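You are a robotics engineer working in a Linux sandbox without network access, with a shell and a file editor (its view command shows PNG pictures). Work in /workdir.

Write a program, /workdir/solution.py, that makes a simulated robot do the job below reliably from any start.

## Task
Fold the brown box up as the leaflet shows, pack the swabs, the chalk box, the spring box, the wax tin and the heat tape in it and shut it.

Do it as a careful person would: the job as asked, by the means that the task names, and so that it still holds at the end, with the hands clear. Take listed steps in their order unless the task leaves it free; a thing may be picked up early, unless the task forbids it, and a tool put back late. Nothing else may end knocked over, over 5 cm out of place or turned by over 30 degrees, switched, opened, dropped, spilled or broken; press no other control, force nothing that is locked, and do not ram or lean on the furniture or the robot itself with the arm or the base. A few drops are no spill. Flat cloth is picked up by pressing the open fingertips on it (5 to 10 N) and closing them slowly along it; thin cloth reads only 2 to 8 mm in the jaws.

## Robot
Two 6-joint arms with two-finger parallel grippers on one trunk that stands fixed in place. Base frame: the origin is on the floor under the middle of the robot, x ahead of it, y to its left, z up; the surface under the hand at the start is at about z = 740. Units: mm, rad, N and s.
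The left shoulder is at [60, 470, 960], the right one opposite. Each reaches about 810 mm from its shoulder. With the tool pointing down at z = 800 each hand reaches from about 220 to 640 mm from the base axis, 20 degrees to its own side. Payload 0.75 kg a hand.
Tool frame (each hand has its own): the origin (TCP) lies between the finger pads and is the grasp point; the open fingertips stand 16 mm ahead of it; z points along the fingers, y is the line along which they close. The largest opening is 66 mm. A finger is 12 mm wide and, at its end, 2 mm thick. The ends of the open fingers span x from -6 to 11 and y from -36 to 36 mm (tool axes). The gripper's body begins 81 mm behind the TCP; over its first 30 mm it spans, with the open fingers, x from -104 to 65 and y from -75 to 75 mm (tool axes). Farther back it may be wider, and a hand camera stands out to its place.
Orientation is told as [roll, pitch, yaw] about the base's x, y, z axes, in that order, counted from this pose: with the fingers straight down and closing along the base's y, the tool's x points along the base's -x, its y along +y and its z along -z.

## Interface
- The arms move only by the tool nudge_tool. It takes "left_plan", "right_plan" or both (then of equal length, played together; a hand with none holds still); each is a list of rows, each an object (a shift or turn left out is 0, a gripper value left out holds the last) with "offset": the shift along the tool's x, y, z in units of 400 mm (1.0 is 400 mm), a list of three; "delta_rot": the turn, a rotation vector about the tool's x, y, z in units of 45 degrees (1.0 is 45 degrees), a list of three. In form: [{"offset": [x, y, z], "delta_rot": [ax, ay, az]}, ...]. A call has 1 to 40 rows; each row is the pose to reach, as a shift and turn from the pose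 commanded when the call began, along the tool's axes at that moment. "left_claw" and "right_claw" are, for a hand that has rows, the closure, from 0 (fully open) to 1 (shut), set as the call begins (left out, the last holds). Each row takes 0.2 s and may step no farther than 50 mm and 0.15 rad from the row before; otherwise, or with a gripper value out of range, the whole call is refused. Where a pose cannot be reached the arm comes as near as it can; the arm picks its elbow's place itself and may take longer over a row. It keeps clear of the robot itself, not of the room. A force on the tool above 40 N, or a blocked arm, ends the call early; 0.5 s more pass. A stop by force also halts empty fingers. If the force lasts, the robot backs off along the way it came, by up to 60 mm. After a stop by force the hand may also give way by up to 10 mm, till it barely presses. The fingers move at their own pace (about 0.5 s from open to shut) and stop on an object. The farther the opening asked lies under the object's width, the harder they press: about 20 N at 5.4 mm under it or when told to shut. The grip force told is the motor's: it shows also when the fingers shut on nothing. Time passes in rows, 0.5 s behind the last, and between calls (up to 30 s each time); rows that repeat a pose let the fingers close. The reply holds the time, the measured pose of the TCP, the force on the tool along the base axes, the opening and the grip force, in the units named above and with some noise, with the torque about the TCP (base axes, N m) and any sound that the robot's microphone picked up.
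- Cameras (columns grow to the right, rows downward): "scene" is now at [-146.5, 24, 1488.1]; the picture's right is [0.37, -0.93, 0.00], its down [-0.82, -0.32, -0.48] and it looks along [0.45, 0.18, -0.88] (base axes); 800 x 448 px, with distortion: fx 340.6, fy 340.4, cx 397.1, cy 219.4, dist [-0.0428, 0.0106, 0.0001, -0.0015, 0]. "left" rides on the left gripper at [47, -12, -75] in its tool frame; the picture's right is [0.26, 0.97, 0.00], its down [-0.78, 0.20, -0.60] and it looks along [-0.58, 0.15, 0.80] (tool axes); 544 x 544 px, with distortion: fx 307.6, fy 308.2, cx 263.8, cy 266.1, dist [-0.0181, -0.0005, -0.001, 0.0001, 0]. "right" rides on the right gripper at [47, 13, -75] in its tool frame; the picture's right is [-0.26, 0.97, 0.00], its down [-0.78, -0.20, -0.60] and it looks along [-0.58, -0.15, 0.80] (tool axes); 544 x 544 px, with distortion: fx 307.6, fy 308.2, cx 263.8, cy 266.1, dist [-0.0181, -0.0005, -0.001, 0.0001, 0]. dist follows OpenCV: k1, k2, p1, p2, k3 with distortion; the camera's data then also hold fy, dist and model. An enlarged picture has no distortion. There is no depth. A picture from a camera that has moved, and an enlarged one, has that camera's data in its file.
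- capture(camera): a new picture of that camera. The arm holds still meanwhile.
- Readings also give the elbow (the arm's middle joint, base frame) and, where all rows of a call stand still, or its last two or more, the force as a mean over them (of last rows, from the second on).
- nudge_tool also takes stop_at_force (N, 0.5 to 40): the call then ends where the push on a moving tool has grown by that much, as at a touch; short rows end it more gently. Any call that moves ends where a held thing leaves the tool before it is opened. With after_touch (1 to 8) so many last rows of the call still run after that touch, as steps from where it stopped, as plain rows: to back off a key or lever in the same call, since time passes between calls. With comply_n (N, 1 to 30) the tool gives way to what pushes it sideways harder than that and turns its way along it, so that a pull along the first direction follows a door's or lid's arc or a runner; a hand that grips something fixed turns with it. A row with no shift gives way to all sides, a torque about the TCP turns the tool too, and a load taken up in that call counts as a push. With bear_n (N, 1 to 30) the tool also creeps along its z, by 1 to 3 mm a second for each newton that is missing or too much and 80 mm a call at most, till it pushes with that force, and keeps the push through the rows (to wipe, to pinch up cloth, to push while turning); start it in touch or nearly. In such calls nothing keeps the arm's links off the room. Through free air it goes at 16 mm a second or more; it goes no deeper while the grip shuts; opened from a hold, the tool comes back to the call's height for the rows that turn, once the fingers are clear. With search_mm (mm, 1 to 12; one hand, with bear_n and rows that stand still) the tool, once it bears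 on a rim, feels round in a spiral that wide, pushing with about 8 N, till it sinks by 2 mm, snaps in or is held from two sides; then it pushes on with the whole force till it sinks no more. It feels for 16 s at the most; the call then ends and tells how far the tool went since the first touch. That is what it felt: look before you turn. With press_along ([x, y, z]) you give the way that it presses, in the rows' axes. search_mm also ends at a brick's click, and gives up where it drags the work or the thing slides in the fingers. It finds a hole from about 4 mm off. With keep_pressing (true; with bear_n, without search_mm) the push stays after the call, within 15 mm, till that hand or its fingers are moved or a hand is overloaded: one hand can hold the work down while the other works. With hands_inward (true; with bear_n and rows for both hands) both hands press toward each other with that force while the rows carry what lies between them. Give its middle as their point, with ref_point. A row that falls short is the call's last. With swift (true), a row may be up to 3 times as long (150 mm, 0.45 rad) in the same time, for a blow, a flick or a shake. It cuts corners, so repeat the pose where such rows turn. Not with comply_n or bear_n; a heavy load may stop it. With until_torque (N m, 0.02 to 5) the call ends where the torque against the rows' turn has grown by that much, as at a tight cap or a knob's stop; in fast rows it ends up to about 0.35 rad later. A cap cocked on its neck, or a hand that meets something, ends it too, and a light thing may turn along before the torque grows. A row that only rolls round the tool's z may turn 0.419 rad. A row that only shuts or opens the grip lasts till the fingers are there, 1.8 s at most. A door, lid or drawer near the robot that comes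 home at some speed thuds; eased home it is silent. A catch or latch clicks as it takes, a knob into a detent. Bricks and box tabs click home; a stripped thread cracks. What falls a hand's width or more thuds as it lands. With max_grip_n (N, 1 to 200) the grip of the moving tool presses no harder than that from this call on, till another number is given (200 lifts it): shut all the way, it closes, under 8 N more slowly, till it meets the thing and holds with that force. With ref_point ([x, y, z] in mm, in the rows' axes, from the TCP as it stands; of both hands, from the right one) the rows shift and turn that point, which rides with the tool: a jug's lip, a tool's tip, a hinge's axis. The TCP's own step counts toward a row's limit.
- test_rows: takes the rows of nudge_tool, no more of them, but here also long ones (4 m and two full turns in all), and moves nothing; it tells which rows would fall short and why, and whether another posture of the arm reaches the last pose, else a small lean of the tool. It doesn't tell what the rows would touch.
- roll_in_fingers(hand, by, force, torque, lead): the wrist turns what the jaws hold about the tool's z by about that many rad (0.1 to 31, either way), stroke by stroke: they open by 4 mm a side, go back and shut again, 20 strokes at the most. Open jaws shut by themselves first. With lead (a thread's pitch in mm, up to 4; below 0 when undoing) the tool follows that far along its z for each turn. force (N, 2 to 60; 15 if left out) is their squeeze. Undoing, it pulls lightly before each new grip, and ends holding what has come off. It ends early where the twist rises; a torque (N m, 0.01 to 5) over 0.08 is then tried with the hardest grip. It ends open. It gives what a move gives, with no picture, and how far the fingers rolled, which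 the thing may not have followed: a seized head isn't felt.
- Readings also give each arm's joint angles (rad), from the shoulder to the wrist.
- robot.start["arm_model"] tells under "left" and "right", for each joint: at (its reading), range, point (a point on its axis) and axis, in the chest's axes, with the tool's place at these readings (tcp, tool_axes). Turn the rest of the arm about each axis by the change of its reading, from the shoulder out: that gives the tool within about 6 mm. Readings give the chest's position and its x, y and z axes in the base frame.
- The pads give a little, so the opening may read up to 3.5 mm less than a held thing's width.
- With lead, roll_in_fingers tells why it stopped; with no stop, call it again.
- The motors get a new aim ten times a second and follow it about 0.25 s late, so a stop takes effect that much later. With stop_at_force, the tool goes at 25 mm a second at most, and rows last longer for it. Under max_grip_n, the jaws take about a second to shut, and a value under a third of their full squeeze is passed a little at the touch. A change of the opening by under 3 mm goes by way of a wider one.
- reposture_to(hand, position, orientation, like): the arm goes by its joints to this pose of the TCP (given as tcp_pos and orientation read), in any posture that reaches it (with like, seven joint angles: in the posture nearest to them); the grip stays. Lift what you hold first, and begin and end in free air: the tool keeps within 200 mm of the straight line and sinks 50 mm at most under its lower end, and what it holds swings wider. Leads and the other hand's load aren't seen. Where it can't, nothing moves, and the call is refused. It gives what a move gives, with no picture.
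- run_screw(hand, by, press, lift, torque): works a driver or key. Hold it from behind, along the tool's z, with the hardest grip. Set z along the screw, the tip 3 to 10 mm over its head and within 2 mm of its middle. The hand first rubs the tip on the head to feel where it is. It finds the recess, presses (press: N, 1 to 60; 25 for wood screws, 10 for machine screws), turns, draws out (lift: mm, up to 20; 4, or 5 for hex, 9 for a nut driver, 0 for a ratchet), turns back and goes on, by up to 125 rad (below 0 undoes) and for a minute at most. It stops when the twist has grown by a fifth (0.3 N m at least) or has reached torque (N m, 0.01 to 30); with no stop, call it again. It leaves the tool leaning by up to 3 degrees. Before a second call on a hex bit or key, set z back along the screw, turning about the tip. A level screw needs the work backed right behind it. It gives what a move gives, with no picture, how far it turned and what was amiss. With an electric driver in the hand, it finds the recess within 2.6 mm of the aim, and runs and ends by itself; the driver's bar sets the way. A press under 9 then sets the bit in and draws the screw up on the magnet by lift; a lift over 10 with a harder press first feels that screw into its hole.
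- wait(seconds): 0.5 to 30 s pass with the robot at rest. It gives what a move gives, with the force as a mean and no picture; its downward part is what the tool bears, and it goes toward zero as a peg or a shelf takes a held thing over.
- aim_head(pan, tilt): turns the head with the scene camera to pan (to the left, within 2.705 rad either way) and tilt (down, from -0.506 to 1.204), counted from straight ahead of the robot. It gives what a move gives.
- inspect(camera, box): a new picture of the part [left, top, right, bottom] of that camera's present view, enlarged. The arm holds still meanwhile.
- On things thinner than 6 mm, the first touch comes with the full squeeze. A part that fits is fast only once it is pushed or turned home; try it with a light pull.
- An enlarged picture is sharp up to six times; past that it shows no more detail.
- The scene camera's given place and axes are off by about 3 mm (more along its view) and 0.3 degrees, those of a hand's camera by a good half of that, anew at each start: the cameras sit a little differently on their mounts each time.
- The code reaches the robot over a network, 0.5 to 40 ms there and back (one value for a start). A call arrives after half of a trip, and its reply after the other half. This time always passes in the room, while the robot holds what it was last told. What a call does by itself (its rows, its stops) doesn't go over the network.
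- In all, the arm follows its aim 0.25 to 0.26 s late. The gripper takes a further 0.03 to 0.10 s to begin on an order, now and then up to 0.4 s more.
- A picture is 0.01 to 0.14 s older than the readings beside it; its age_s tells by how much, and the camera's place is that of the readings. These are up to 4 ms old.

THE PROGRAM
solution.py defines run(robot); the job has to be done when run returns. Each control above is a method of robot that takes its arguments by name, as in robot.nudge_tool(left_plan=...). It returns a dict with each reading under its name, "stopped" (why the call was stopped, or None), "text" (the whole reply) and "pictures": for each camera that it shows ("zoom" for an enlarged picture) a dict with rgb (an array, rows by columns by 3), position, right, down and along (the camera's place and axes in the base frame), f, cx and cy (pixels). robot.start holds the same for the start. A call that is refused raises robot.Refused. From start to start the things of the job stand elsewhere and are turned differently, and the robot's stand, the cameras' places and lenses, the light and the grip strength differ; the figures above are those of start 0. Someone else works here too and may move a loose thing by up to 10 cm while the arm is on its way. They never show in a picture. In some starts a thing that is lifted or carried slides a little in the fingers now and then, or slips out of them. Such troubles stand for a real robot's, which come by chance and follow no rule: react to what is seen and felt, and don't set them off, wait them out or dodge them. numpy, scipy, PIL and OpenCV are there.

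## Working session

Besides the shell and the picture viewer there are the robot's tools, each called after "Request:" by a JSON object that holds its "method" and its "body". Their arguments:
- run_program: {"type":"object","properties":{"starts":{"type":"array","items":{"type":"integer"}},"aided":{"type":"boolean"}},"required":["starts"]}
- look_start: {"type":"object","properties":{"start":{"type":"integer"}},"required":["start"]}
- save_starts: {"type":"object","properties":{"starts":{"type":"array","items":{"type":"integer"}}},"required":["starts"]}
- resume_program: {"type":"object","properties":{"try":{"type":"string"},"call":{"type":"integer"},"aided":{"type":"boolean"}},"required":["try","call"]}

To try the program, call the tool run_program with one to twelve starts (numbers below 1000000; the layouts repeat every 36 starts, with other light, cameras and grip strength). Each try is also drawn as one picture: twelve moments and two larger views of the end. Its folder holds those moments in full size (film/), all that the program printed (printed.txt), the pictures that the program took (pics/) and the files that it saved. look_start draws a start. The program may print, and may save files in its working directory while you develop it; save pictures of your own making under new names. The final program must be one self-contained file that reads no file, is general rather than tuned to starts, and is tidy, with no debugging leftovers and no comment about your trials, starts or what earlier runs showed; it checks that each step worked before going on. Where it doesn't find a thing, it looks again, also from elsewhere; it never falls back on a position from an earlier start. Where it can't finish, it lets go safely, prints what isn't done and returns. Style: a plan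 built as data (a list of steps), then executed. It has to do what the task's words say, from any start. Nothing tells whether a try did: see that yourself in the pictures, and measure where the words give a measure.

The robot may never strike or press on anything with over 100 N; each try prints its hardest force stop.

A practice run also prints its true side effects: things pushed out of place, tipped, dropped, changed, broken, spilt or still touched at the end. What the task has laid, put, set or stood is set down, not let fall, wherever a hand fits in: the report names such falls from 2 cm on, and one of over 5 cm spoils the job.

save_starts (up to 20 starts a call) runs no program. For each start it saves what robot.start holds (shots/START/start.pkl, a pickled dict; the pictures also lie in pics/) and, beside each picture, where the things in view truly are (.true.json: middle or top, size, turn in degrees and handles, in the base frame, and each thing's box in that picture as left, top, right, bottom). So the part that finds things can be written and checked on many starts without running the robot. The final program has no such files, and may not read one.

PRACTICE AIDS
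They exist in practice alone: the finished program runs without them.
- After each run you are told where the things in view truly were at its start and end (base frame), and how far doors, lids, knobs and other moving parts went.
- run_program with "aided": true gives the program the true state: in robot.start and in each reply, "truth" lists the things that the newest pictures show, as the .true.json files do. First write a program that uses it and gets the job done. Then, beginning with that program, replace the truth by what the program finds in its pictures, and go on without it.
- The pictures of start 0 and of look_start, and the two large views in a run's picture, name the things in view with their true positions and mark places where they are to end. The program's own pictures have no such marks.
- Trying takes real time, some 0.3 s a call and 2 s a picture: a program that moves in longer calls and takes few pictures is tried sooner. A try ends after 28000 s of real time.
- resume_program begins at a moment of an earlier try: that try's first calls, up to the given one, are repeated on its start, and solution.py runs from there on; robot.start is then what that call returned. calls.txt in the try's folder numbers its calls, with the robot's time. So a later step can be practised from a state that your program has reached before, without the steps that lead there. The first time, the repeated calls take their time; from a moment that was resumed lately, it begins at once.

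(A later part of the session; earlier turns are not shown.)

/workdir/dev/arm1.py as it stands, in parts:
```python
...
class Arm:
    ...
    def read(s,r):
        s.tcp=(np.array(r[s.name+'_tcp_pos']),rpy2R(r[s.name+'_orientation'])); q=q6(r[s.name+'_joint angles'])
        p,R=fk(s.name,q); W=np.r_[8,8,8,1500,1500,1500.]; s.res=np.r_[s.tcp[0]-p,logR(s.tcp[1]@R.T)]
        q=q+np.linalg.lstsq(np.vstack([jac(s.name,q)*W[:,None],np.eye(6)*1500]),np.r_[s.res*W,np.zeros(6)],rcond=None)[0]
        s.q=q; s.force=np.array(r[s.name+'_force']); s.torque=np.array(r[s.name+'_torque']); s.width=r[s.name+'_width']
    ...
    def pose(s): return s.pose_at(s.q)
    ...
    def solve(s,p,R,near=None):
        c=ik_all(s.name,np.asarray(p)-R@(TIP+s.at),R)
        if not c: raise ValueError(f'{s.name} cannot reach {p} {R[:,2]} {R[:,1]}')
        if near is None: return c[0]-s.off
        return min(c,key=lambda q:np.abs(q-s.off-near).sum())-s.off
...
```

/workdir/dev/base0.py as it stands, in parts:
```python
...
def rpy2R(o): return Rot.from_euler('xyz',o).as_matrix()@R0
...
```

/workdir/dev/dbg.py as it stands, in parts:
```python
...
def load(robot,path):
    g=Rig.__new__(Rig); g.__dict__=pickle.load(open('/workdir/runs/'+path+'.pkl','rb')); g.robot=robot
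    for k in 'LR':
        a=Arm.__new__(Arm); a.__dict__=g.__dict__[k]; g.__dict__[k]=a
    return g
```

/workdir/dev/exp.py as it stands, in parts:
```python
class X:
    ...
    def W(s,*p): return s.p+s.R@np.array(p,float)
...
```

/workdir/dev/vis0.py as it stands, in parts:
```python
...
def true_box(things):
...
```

```bash
mkdir -p /workdir/src; cd /workdir/src; cat > s1_kin.py <<'E'
"""Folds the mailer box, packs the five things into it and shuts it (units: mm, degrees, N, s)."""
import cv2
import numpy as np
from scipy.ndimage import map_coordinates
from scipy.spatial import cKDTree
from scipy.spatial.transform import Rotation

TABLE = 740.0
X, Y, Z = np.eye(3)


class Failed(Exception):
    """A step did not have the effect that it should have."""


class Unreachable(Failed):
    """No posture of the arm gives the pose."""


# ---------------------------------------------------------------- geometry

def sind(a):
    return np.sin(np.radians(a))


def cosd(a):
    return np.cos(np.radians(a))


def norm(v):
    return float(np.linalg.norm(v))


def unit(v):
    return np.asarray(v, float) / norm(v)


def wrap(angle, period=360):
    return (angle + period / 2) % period - period / 2


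def exp_rot(vector):
    return cv2.Rodrigues(np.asarray(vector, float))[0]


def log_rot(matrix):
    return Rotation.from_matrix(matrix).as_rotvec()


def turn(axis, degrees):
    return exp_rot(np.radians(degrees) * np.asarray(axis, float))


def frame(z, y):
    """Tool axes with the fingers along z that close along (about) y."""
    z = unit(z)
    x = unit(np.cross(y, z))
    return np.array([x, np.cross(z, x), z]).T


# ---------------------------------------------------------------- kinematics (joints in rad)

SIDE = {'left': -1, 'right': 1}
SHOULDER = {'left': np.array([60., 470, 960]), 'right': np.array([60., -470, 960])}
UPPER_ARM, FOREARM, HAND = np.array([60., 0, 300]), 300.0, 199.7
JOINT_LOW = np.array([-3.054, -1.815, 0.3, -3.054, -1.8326, -3.054])
JOINT_HIGH = np.array([3.054, 1.2217, 3.1067, 3.054, 2.199, 3.054])
LINK_MASSES = [(1, (20.7, 0, 226.5), 0.79), (2, (0, 0, 105.7), 0.32), (3, (0, 0, -48.7), 0.41),
               (4, (0, 0, 46.7), 0.115), (5, (-20, 0, 110), 0.6)]
FINGERS_DOWN = np.diag([-1., 1, -1])


def links(hand, q):
    """For each joint a point on its axis, the axis, and the axes of the link behind it."""
    point, rot, out = SHOULDER[hand], np.eye(3), []
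    roll = SIDE[hand] * Z
    for angle, axis, link in zip(q, (roll, Y, Y, roll, Y, roll), (0 * Z, 0 * Z, UPPER_ARM, FOREARM * Z, 0 * Z, 0 * Z)):
        point = point + rot @ link
        rot = rot @ exp_rot(axis * angle)
        out.append((point, rot @ axis, rot))
    return [np.array(part) for part in zip(*out)]


def forward(hand, q):
    points, _, rots = links(hand, q)
    return points[5] + rots[5][:, 2] * HAND, rots[5]


def jacobian(hand, q, lever=0 * Z):
    """Jacobian of the point that lies at `lever` (tool axes) from the TCP."""
    points, axes, rots = links(hand, q)
    return np.vstack([np.cross(axes, points[5] + rots[5] @ (HAND * Z + lever) - points).T, axes.T])


def inverse(hand, tcp, rot):
    """The elbow-up posture with unflipped wrist that reaches the pose, or None."""
    wrist = tcp - rot[:, 2] * HAND - SHOULDER[hand]
    far, upper, side = norm(wrist), norm(UPPER_ARM), SIDE[hand]
    if not 50 < far < upper + FOREARM - 0.5:
        return None
    waist, kink = np.arctan2(wrist[1], wrist[0]), np.arctan2(UPPER_ARM[0], UPPER_ARM[2])
    lean = np.arctan2(norm(wrist[:2]), wrist[2]) - np.arccos((upper**2 + far**2 - FOREARM**2) / (2 * upper * far))
    bend = np.pi - np.arccos((upper**2 + FOREARM**2 - far**2) / (2 * upper * FOREARM))
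    m = (exp_rot(Z * waist) @ exp_rot(Y * (lean + bend))).T @ rot
    q = np.array([side * waist, lean - kink, bend + kink, side * np.arctan2(m[1, 2], m[0, 2]),
                  np.arccos(np.clip(m[2, 2], -1, 1)), side * np.arctan2(m[2, 1], -m[2, 0])])
    return q if np.all(q >= JOINT_LOW) and np.all(q <= JOINT_HIGH) else None


def gravity_torque(hand, q):
    points, axes, rots = links(hand, q)
    torque = np.zeros(6)
    for k, centre, mass in LINK_MASSES:
        arm = points[k] + rots[k] @ centre - points[:k + 1]
        torque[:k + 1] += (np.cross(arm, -9.81e-3 * mass * Z) * axes[:k + 1]).sum(1)
    return torque


E
cat > s3_vision.py <<'E'
# ---------------------------------------------------------------- the box

CARD = 3.0


def _panels():
    """Name -> (parent, point on the crease, direction away from it, outline) on the flat blank.

    The origin is the middle of the floor, y points to the front wall and x to the far side.
    """
    def mirrored(*half):
        return list(half) + [(-x, y) for x, y in half[::-1]]

    panels = {
        'floor': (None, (0, 0), (0, 1), mirrored((106.5, -96.6), (106.5, 96.6))),
        'front wall': ('floor', (0, 96.6), (0, 1), mirrored((108, 96.6), (108, 144.6))),
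        'wall top': ('front wall', (0, 144.6), (0, 1), mirrored((104, 144.6), (103.6, 151.4))),
        'inner wall': ('wall top', (0, 151.4), (0, 1), mirrored((103.6, 151.4), (101, 196.7))),
        'back wall': ('floor', (0, -96.6), (0, -1), mirrored((106.5, -96.6), (106.5, -144.8))),
        'lid': ('back wall', (0, -144.8), (0, -1), mirrored((103, -144.8), (103, -327.5))),
        'flap': ('lid', (0, -327.5), (0, -1), mirrored((97.5, -327.5), (86, -367)))}
    for side, s in (('near', -1), ('far', 1)):
        for name, parent, point, away, outline in (
                ('side', 'floor', (106.5, 0), (1, 0), [(106.5, -93.7), (154.7, -93.7), (154.7, 93.7), (106.5, 93.7)]),
                ('front ear', side + ' side', (131, 93.2), (0, 1),
                 [(110, 93.2), (153, 93.2), (153, 133), (143, 152.5), (110, 152.5)]),
                ('back ear', side + ' side', (131, -93.2), (0, -1),
                 [(110, -93.2), (153, -93.2), (153, -129), (143, -149), (110, -149)]),
                ('tab', 'inner wall', (59, 196.7), (0, 1), [(41, 196), (77, 196), (75, 199.7), (43, 199.7)]),
                ('wing', 'lid', (103, -250), (1, 0), [(103, -151), (110, -153), (120, -160), (130, -171.5),
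                                                      (136, -181.5), (142, -195), (142, -305.5), (103, -321)])):
            flip = np.array([s, 1])
            panels[f'{side} {name}'] = (parent, point * flip, away * flip, outline * flip)
    return {name: (parent, np.r_[point, CARD / 2], np.r_[away, 0.], np.array(outline, float))
            for name, (parent, point, away, outline) in panels.items()}


def _rims():
    """Points along the rims of both faces of all panels: panel number, place and tangent."""
    rows = []
    for number, (_, _, _, outline) in enumerate(PANELS.values()):
        for a, b in zip(outline, np.roll(outline, -1, 0)):
            for t in np.linspace(0.002, 0.998, 2 + int(norm(b - a) / 4)):
                rows += [(number, np.r_[a + (b - a) * t, z], np.r_[unit(b - a), 0]) for z in (0, CARD)]
    return [np.array(part) for part in zip(*rows)]


PANELS = _panels()
RIM_PANEL, RIM_POINT, RIM_TANGENT = _rims()


class Box:
    """The place of the box (x, y, yaw) and the angles of its creases."""

    def __init__(self, pose, angles=None):
        self.pose = np.array(pose, float)
        self.angles = dict(angles or dict.fromkeys(PANELS, 0.0))

    @property
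    def rot(self):
        return turn(Z, self.pose[2])

    def at(self, x, y, z=0.0):
        return np.r_[self.pose[:2], TABLE] + self.rot @ np.array([x, y, z], float)

    def frames(self):
        """For each panel the rotation and shift that take the flat blank to the base frame."""
        out = {None: (self.rot, self.at(0, 0))}
        for name, (parent, point, away, _) in PANELS.items():
            rot, shift = out[parent]
            bent = rot @ turn((away[1], -away[0], 0), self.angles[name])
            out[name] = bent, shift + (rot - bent) @ point
        del out[None]
        return out

    def rims(self, pick=slice(None), step=0.0):
        rots, shifts = (np.array(part)[RIM_PANEL[pick]] for part in zip(*self.frames().values()))
        return np.einsum('nij,nj->ni', rots, RIM_POINT[pick] + step * RIM_TANGENT[pick]) + shifts


# ---------------------------------------------------------------- seeing

CAMERA_PLACE = {'left': np.array([47.2, -12.4, -75.2]), 'right': np.array([47.2, 12.4, -76.0])}
CAMERA_AXES = {'left': exp_rot(np.radians([-31.16, -23.97, 72.43])),
               'right': exp_rot(np.radians([-25.69, -33.36, 100.79]))}


class View:
    """A picture without lens distortion, with its camera's place and the card and table in it."""

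    def __init__(self, picture, camera, joints=None):
        self.camera, self.joints = camera, joints
        self.given = np.array(picture['position']), np.array([picture[k] for k in ('right', 'down', 'along')]).T
        self.place, self.axes = self.given
        self.f, self.centre = picture['f'], np.array([picture['cx'], picture['cy']])
        rgb = np.asarray(picture['rgb'], np.float32)
        if picture.get('dist') is not None:
            lens, ideal = (np.array([[self.f, 0, self.centre[0]], [0, fy, self.centre[1]], [0, 0, 1]])
                           for fy in (picture.get('fy', self.f), self.f))
            rgb = cv2.undistort(rgb, lens, np.array(picture['dist'], float), None, ideal)
        self.rgb = cv2.GaussianBlur(rgb, (0, 0), max(0.8, self.f / 900))
        self._sort_colours()
        self.edges, self.normals = self._card_edges()

    def _sort_colours(self):
        logs = np.log(self.rgb + 8)
        warm, green = logs[..., 0] - logs[..., 2], logs[..., 1] - (logs[..., 0] + logs[..., 2]) / 2
        light = self.rgb.mean(-1)
        brown = (warm > 0.3) & (warm < 1.0) & (np.abs(green - 0.08) < 0.12) & (light > 60)
        brown = cv2.morphologyEx(brown.astype(np.uint8), cv2.MORPH_OPEN, np.ones((7, 7)))
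        grey = (np.abs(warm + 0.05) < 0.22) & (np.abs(green) < 0.1) & (light > 95)
        around = grey & (cv2.dilate(brown, np.ones((41, 41))) > 0)
        sample = around if around.sum() > 300 else grey if grey.any() else light >= 0
        self.warm, self.green = warm - np.median(warm[sample]), green - np.median(green[sample])
        self.light = light / np.median(light[sample])
        self.level = np.median(self.warm[brown > 0]) / 2 if brown.any() else 0.3
        self.card = ((self.warm > self.level) & (self.warm < 3.4 * self.level) & (self.light > 0.22)
                     & (np.abs(self.green - 0.13 * self.warm) < 0.09))
        self.table = (np.abs(self.warm) < self.level) & (np.abs(self.green) < 0.09) & (self.light > 0.5)

    def _card_edges(self):
        """Points where card borders on the table, and the directions there that lead off the card."""
        over, points = self.warm - self.level, []
        for a, b, step in ((over[:-1], over[1:], (0, 1)), (over[:, :-1], over[:, 1:], (1, 0))):
            crossing = a * b < 0
            points.append(np.argwhere(crossing)[:, ::-1] + np.outer(a[crossing] / (a - b)[crossing], step))
        points = np.vstack(points)
        slope = np.gradient(cv2.GaussianBlur(over, (0, 0), 1.5))
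        normals = -np.array([map_coordinates(s, points.T[::-1], order=1) for s in slope[::-1]]).T
        normals /= np.linalg.norm(normals, axis=1, keepdims=True) + 1e-9
        keep, reach = np.ones(len(points), bool), max(1, self.f / 700)
        for mask, offset in ((self.card, -2.5), (self.card, -4), (self.table, 3.5), (self.table, 6)):
            keep &= map_coordinates(mask, (points + offset * reach * normals).T[::-1], order=0)
        keep = np.flatnonzero(keep)
        keep = keep[::1 + len(keep) // 700]
        return points[keep], normals[keep]

    def project(self, points):
        local = (np.asarray(points, float) - self.place) @ self.axes
        return self.centre + self.f * local[..., :2] / np.maximum(local[..., 2:], 1e-3)

    def on_plane(self, pixels, z):
        """Where the rays through the pixels meet the level z."""
        pixels = np.atleast_2d(pixels)
        rays = np.c_[(pixels - self.centre) / self.f, np.ones(len(pixels))] @ self.axes.T
        return self.place + rays * ((z - self.place[2]) / np.minimum(rays[:, 2:], -1e-3))

    def silhouette(self, box):
        """The rim points on the outline of the box: their numbers, pixels and outward normals."""
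        points = box.rims()
        ahead = (points - self.place) @ self.axes[:, 2] > 20
        pixels = self.project(points)
        normals = (self.project(box.rims(step=0.1)) - pixels)[:, ::-1] * (1, -1)
        normals /= np.linalg.norm(normals, axis=1, keepdims=True) + 1e-12
        near = np.flatnonzero(ahead & np.all((pixels > -60) & (pixels < np.add(self.card.shape[::-1], 60)), 1))
        numbers, normals = np.r_[near, near], np.vstack([normals[near], -normals[near]])
        for panel in range(len(PANELS)):
            own = pixels[ahead & (RIM_PANEL == panel)].astype(np.float32)
            if len(own) > 2:
                hull = cv2.approxPolyDP(cv2.convexHull(own), 0.05, True)[:, 0].astype(float)
                sides = (np.roll(hull, -1, 0) - hull)[:, ::-1] * (1, -1)
                free = ((pixels[numbers] + 0.25 * normals) @ sides.T > (hull * sides).sum(1)).any(1)
                numbers, normals = numbers[free], normals[free]
        return numbers, pixels[numbers], normals

    def matches(self, box, reach):
        """Pairs the seen edges with the outline: rim numbers, seen pixels and normals."""
        numbers, pixels, normals = self.silhouette(box)
        if not len(numbers) or not len(self.edges):
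            return numbers[:0], pixels[:0], normals[:0]
        gap = 2 * self.f / norm(box.at(0, 0)[2] - self.place[2])
        weight = 2 * (reach + gap)
        distance, nearest = cKDTree(np.c_[pixels, weight * normals]).query(np.c_[self.edges, weight * self.normals])
        good = distance < 2.5 * reach + gap
        return numbers[nearest[good]], self.edges[good], normals[nearest[good]]


def fit_outline(views, model, spread, reaches):
    """Fits changes of parameters, each within about its `spread`, to the card's edges in the views.

    model(change) places the views' cameras and returns the Box.  `reaches` are the distances (in
    pixels of an unenlarged picture) over which edges are paired, round by round.  Returns the change,
    its standard deviation and the share of the seen edges that the outline explains in each view.
    """
    spread = np.asarray(spread, float)
    x = np.zeros(len(spread))
    zooms = [max(1, view.f / 600) for view in views]
    for reach in reaches:
        box = model(x * spread)
        pairs = [view.matches(box, reach * zoom) for view, zoom in zip(views, zooms)]

        def errors(values):
            rims = model(values * spread).rims()
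            return [((view.project(rims[numbers]) - seen) * normals).sum(1) / zoom
                    for view, zoom, (numbers, seen, normals) in zip(views, zooms, pairs)]

        error = np.concatenate(errors(x))
        slope = np.array([(np.concatenate(errors(x + 1e-3 * e)) - error) / 1e-3 for e in np.eye(len(x))]).T
        step = np.zeros(len(x))
        for _ in range(4):
            weights = 1 / (1 + (2 * (error + slope @ step) / reach) ** 2) / (4 * reach**2)
            stiffness = (slope.T * weights) @ slope + np.eye(len(x))
            step = -np.linalg.solve(stiffness, (slope.T * weights) @ error + x)
        x = x + step
    shares = [np.sum(np.abs(e) < 1.5) / max(len(view.edges), 1) for e, view in zip(errors(x), views)]
    return x * spread, np.sqrt(np.diag(np.linalg.inv(stiffness))) * spread, np.array(shares)


def search_box(view, box, yaws):
    """The pose on the whole table at which the box's shadow-picture best covers the card in the view."""
    cell, corner, half = 4.0, np.array([-300., -1100]), 110
    grid = np.stack(np.meshgrid(np.arange(370), np.arange(450)), -1) * cell + corner
    pixels = view.project(np.dstack([grid, np.full(grid.shape[:2], TABLE + CARD)])).astype(np.float32)
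    evidence = cv2.remap(view.card.astype(np.float32) - view.table, pixels, None, cv2.INTER_LINEAR)
    evidence[grid[..., 0] < 235] = 0
    found = []
    for yaw in yaws:
        flat = view.on_plane(view.project(Box([*box.pose[:2], yaw], box.angles).rims()), TABLE + CARD)
        cells = np.round(((flat[:, :2] - box.pose[:2]) / cell + half) * 16).astype(np.int32)
        shape = np.zeros((2 * half + 1,) * 2, np.float32)
        for panel in range(len(PANELS)):
            cv2.fillConvexPoly(shape, cv2.convexHull(cells[RIM_PANEL == panel]), 1, shift=4)
        _, score, _, where = cv2.minMaxLoc(cv2.matchTemplate(evidence, shape, cv2.TM_CCORR))
        found.append((score / shape.sum(), *(corner + np.add(where, half) * cell), yaw))
    score, *pose = max(found)
    return score, np.array(pose)


E
cd ..; cat > dev/t1.py <<'E'
import pickle,sys,time,json
exec(open('/workdir/src/s1_kin.py').read()+open('/workdir/src/s3_vision.py').read())
np.set_printoptions(precision=2,suppress=True,linewidth=200)
sys.path.insert(0,'/workdir/dev'); import base0, vis0
def readq(r,h):
    q=np.array(r[h+'_joint angles'])[[0,1,3,4,5,6]]; p,R=forward(h,q); W=np.r_[8,8,8,1500,1500,1500.]
    res=np.r_[np.array(r[h+'_tcp_pos'])-p,log_rot(base0.rpy2R(r[h+'_orientation'])@R.T)]
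    return q+np.linalg.lstsq(np.vstack([jacobian(h,q)*W[:,None],np.eye(6)*1500]),np.r_[res*W,np.zeros(6)],rcond=None)[0]
TIP=np.array([2.5,0,15.3])
for st in (2,13,23):
    L=pickle.load(open(f'/workdir/runs/006_start{st}/log.pkl','rb')); p,R=vis0.true_box(L[0][1]['truth']); B=np.r_[p[:2],np.degrees(np.arctan2(R[1,0],R[0,0]))]
    t=time.time(); V=[View(r['pictures']['right'],'right',readq(r,'right')) for k,r in L if k=='pose']; t1=time.time()-t
    qs=[v.joints for v in V]; 
    for v,q0 in zip(V,[qs[0]]+qs): v.dir=np.sign(v.joints-q0); v.g=gravity_torque('right',v.joints)
    def mk(VV,x0=0):
        def model(x):
            x=np.r_[x,np.zeros(40)][:36]+x0
            for v in VV:
                p,R=forward('right',v.joints+np.radians(x[3:9]+x[15:21]*v.g+x[21:27]*v.dir+x[27:33]*np.tanh(v.g/.05))); v.tool=p,R; v.place=p+R@(CAMERA_PLACE['right']+x[9:12]); v.axes=R@exp_rot(np.radians(x[12:15]))@CAMERA_AXES['right']
            return Box(B+x[:3])
        return model
    t=time.time(); sp=[.3,.3,.1]+[3]*6+[1]*3+[.2]*3
    x,sd,sh=fit_outline(V,mk(V),sp,(30,20,12,8,5,3,2,1.2,1)); print(st,t1,time.time()-t,x,'\n',sh)
    x0=np.r_[x,np.zeros(21)]
    def test(x):
        mk(V)(x); E=[]
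        for v in V:
            P,A=v.place.copy(),v.axes.copy(); tip=v.tool[0]+v.tool[1]@TIP; 
            def m(y): M=exp_rot(np.radians(y[3:])); v.place=tip+y[:3]+M@(P-tip); v.axes=M@A; return Box(B+x[:3])
            y,s,h=fit_outline([v],m,[5,5,5,2,2,2],(5,3,2,1,1)); 
            if s[:3].max()<.9: E.append(y)
        print('  n',len(E),'rms',np.sqrt(np.mean(np.square(E),0)),'max',np.abs(E).max(0))
    test(x)
    x2,sd,sh=fit_outline(V,mk(V,x0),sp+[.3]*18,(5,3,2,1.2,1)); x2+=x0[:33]; print(x2[:15],'\n g',x2[15:21],'dir',x2[21:27],'play',x2[27:],sh.mean()); test(x2)
E
python3 dev/t1.py
```

```text
2 1.0295860767364502 2.235527992248535 [ 2.08  1.25 -0.07 -1.04 -0.58  0.64  2.76 -1.06 -1.73  1.87  0.36 -1.05  0.09 -0.18 -0.  ] 
 [0.55 0.24 0.84 0.36 0.39 0.32 0.57 0.77 0.85 0.67 0.49 0.42 0.94 0.65 0.7  0.66 0.65 0.39 0.96 0.6  0.79 0.94 0.5  0.32 0.97 0.29 0.97 0.77 0.72 0.98]
  n 5 rms [0.78 0.62 0.56 0.06 0.21 0.06] max [1.24 0.93 0.8  0.08 0.32 0.13]
[ 1.73  1.05 -0.07 -1.05 -0.78  0.84  2.77 -1.05 -1.77  1.74  0.22 -1.2   0.04 -0.16 -0.  ] 
 g [ 0.    0.03 -0.04 -0.22  0.07  0.02] dir [ 0.    0.04  0.03 -0.01  0.01  0.01] play [ 0.   -0.    0.    0.02 -0.01 -0.  ] 0.641924650675953
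  n 5 rms [0.68 0.61 0.62 0.06 0.19 0.05] max [0.97 1.16 0.88 0.09 0.29 0.1 ]
13 1.0800457000732422 2.2614922523498535 [-0.78 -0.6   0.12  2.13  0.36 -0.49 -5.89  0.53  2.65  1.33  0.78 -1.05  0.03 -0.24 -0.  ] 
 [0.5  0.23 0.78 0.8  0.86 0.74 0.42 0.6  0.21 0.4  0.64 0.76 0.47 0.35 0.78 0.6  0.76 0.66 0.87 0.48 0.46 0.51 0.69 0.28 0.93 0.72 0.59 0.24 0.88 0.22]
  n 6 rms [0.69 1.19 0.85 0.17 0.27 0.12] max [1.21 1.75 1.39 0.24 0.36 0.21]
[-0.94 -0.83  0.22  2.17  0.33 -0.57 -5.92  0.5   2.68  1.45  0.95 -1.2   0.08 -0.26 -0.01] 
 g [ 0.    0.01  0.04  0.16  0.09 -0.01] dir [ 0.02 -0.03 -0.    0.02  0.01  0.03] play [ 0.    0.    0.   -0.07  0.02 -0.13] 0.60448370577215
  n 6 rms [0.66 0.73 0.74 0.18 0.27 0.14] max [1.17 1.33 1.3  0.25 0.39 0.32]
23 0.6923837661743164 2.7055346965789795 [-3.28 -1.95 -0.19  0.46  0.12 -0.2  -2.32  1.76 -1.64  0.98  0.46 -3.78  0.12 -0.   -0.01] 
 [0.62 0.11 0.82 0.74 0.74 0.26 0.62 0.77 0.8  0.63 0.96 0.51 0.21 0.86 0.78 0.78 0.64 0.5  0.45 0.36 0.9  0.61 0.77 0.84 0.97 0.44 0.28 0.15 0.35 0.87]
  n 10 rms [0.53 0.99 0.51 0.17 0.12 0.09] max [1.12 1.89 1.27 0.43 0.24 0.21]
[-3.71 -2.24 -0.19  0.46  0.36 -0.3  -2.3   1.81 -1.66  1.31  0.21 -4.4   0.1  -0.02 -0.  ] 
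 g [ 0.   -0.02  0.01 -0.06 -0.03 -0.03] dir [-0.03 -0.02 -0.01 -0.   -0.03 -0.  ] play [ 0.    0.   -0.    0.01 -0.   -0.1 ] 0.6227738512864115
  n 10 rms [0.35 0.77 0.43 0.13 0.12 0.08] max [0.73 1.32 1.09 0.33 0.32 0.2 ]
```

```bash
cd /workdir; cat > dev/t1.py <<'E'
import pickle,sys,time,json
exec(open('/workdir/src/s1_kin.py').read()+open('/workdir/src/s3_vision.py').read())
np.set_printoptions(precision=2,suppress=True,linewidth=200)
sys.path.insert(0,'/workdir/dev'); import base0, vis0
def readq(r,h):
    q=np.array(r[h+'_joint angles'])[[0,1,3,4,5,6]]; p,R=forward(h,q); W=np.r_[8,8,8,1500,1500,1500.]
    res=np.r_[np.array(r[h+'_tcp_pos'])-p,log_rot(base0.rpy2R(r[h+'_orientation'])@R.T)]
    return q+np.linalg.lstsq(np.vstack([jacobian(h,q)*W[:,None],np.eye(6)*1500]),np.r_[res*W,np.zeros(6)],rcond=None)[0]
def draw(v,box):
    im=np.clip(v.rgb,0,255).astype(np.uint8)
    for P,c in((v.edges,(255,0,0)),(v.silhouette(box)[1],(0,0,255))):
        for p in P: cv2.circle(im,tuple(np.round(p).astype(int).tolist()),1 if c[0] else 0,c,-1)
    return im[...,::-1]
TIP=np.array([2.5,0,15.3]); I=[];F=[]
for st in (2,13,23):
    L=pickle.load(open(f'/workdir/runs/006_start{st}/log.pkl','rb')); p,R=vis0.true_box(L[0][1]['truth']); B=np.r_[p[:2],np.degrees(np.arctan2(R[1,0],R[0,0]))]
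    V=[View(r['pictures']['right'],'right',readq(r,'right')) for k,r in L if k=='pose']
    def model(x):
        for v in V:
            p,R=forward('right',v.joints+np.radians(x[3:9])); v.tool=p,R; v.place=p+R@(CAMERA_PLACE['right']+x[9:12])+Z*x[16]; v.axes=R@exp_rot(np.radians(x[12:15]))@CAMERA_AXES['right']; v.f=307.6*(1+x[15]/100); v.centre=np.array([263.8,266.1])+x[17:19]
        return Box(B+x[:3])
    for ex in ([2,.001,.001,.001],[.001,3,.001,.001],[2,3,3,3]):
        x,sd,sh=fit_outline(V,model,[1,1,.1]+[3]*6+[2]*3+[.3]*3+ex,(30,20,12,8,5,3,2,1.2,1,1)); print(st,x,sh.mean().round(3))
    print(sd); b=model(x); I+=[draw(V[k],b) for k in(1,)]
    F.append(np.percentile([v.rgb.mean(-1) for v in V],70,axis=0))
cv2.imwrite('/tmp/a.jpg',np.vstack([np.hstack(I[:2]),np.hstack([I[2],np.dstack([(f>90)*255 for f in F])])]))
E
python3 dev/t1.py
```

```text
2 [ 2.19  1.73 -0.03 -1.   -0.58  0.63  2.76 -1.08 -1.74  0.85 -0.    0.07  0.04 -0.13 -0.01 -0.65 -0.   -0.   -0.  ] 0.639
2 [ 2.25  1.75 -0.03 -1.   -0.54  0.6   2.76 -1.09 -1.71  1.8   0.41 -0.97  0.09 -0.18 -0.02 -0.    0.23 -0.   -0.  ] 0.64
2 [ 2.17  1.65 -0.03 -1.   -0.56  0.62  2.76 -1.07 -1.69  1.01 -0.34  0.32  0.07 -0.   -0.01 -0.7  -0.04 -0.89 -1.04] 0.638
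[0.31 0.53 0.08 0.08 0.03 0.02 0.01 0.02 0.3  0.18 0.28 0.21 0.02 0.03 0.3  0.1  0.19 0.23 0.22]
13 [-0.72 -1.34  0.06  2.04  0.37 -0.49 -5.89  0.55  2.63  1.    0.63 -0.75  0.01 -0.23  0.02 -0.22 -0.   -0.   -0.  ] 0.584
13 [-0.66 -1.27  0.05  2.04  0.37 -0.49 -5.89  0.55  2.63  1.36  0.79 -1.2   0.03 -0.24  0.02 -0.   -0.13 -0.   -0.  ] 0.582
13 [-0.61 -1.36  0.06  2.04  0.31 -0.49 -5.9   0.58  2.66  1.    0.43 -0.83  0.03 -0.14  0.02 -0.33 -0.78 -0.54 -0.6 ] 0.583
[0.29 0.52 0.08 0.08 0.04 0.02 0.01 0.02 0.3  0.21 0.29 0.25 0.03 0.03 0.3  0.12 0.28 0.29 0.25]
23 [-4.82 -1.93 -0.09  0.54  0.09 -0.08 -2.28  1.78 -1.69  1.18  0.21 -4.03  0.1  -0.01 -0.01 -0.07 -0.    0.    0.  ] 0.623
23 [-4.74 -1.97 -0.08  0.53  0.04 -0.11 -2.28  1.84 -1.7   1.36  0.17 -4.27  0.09 -0.03 -0.01 -0.   -0.65  0.    0.  ] 0.623
23 [-4.72 -2.02 -0.08  0.53  0.04 -0.11 -2.28  1.85 -1.73  1.24  0.29 -4.36  0.08 -0.06 -0.02 -0.01 -0.66  0.36  0.38] 0.619
[0.36 0.52 0.08 0.08 0.03 0.02 0.01 0.02 0.3  0.17 0.29 0.22 0.02 0.03 0.3  0.1  0.2  0.23 0.22][ WARN:0@37.542] global loadsave.cpp:1063 imwrite_ Unsupported depth image for selected encoder is fallbacked to CV_8U.
```

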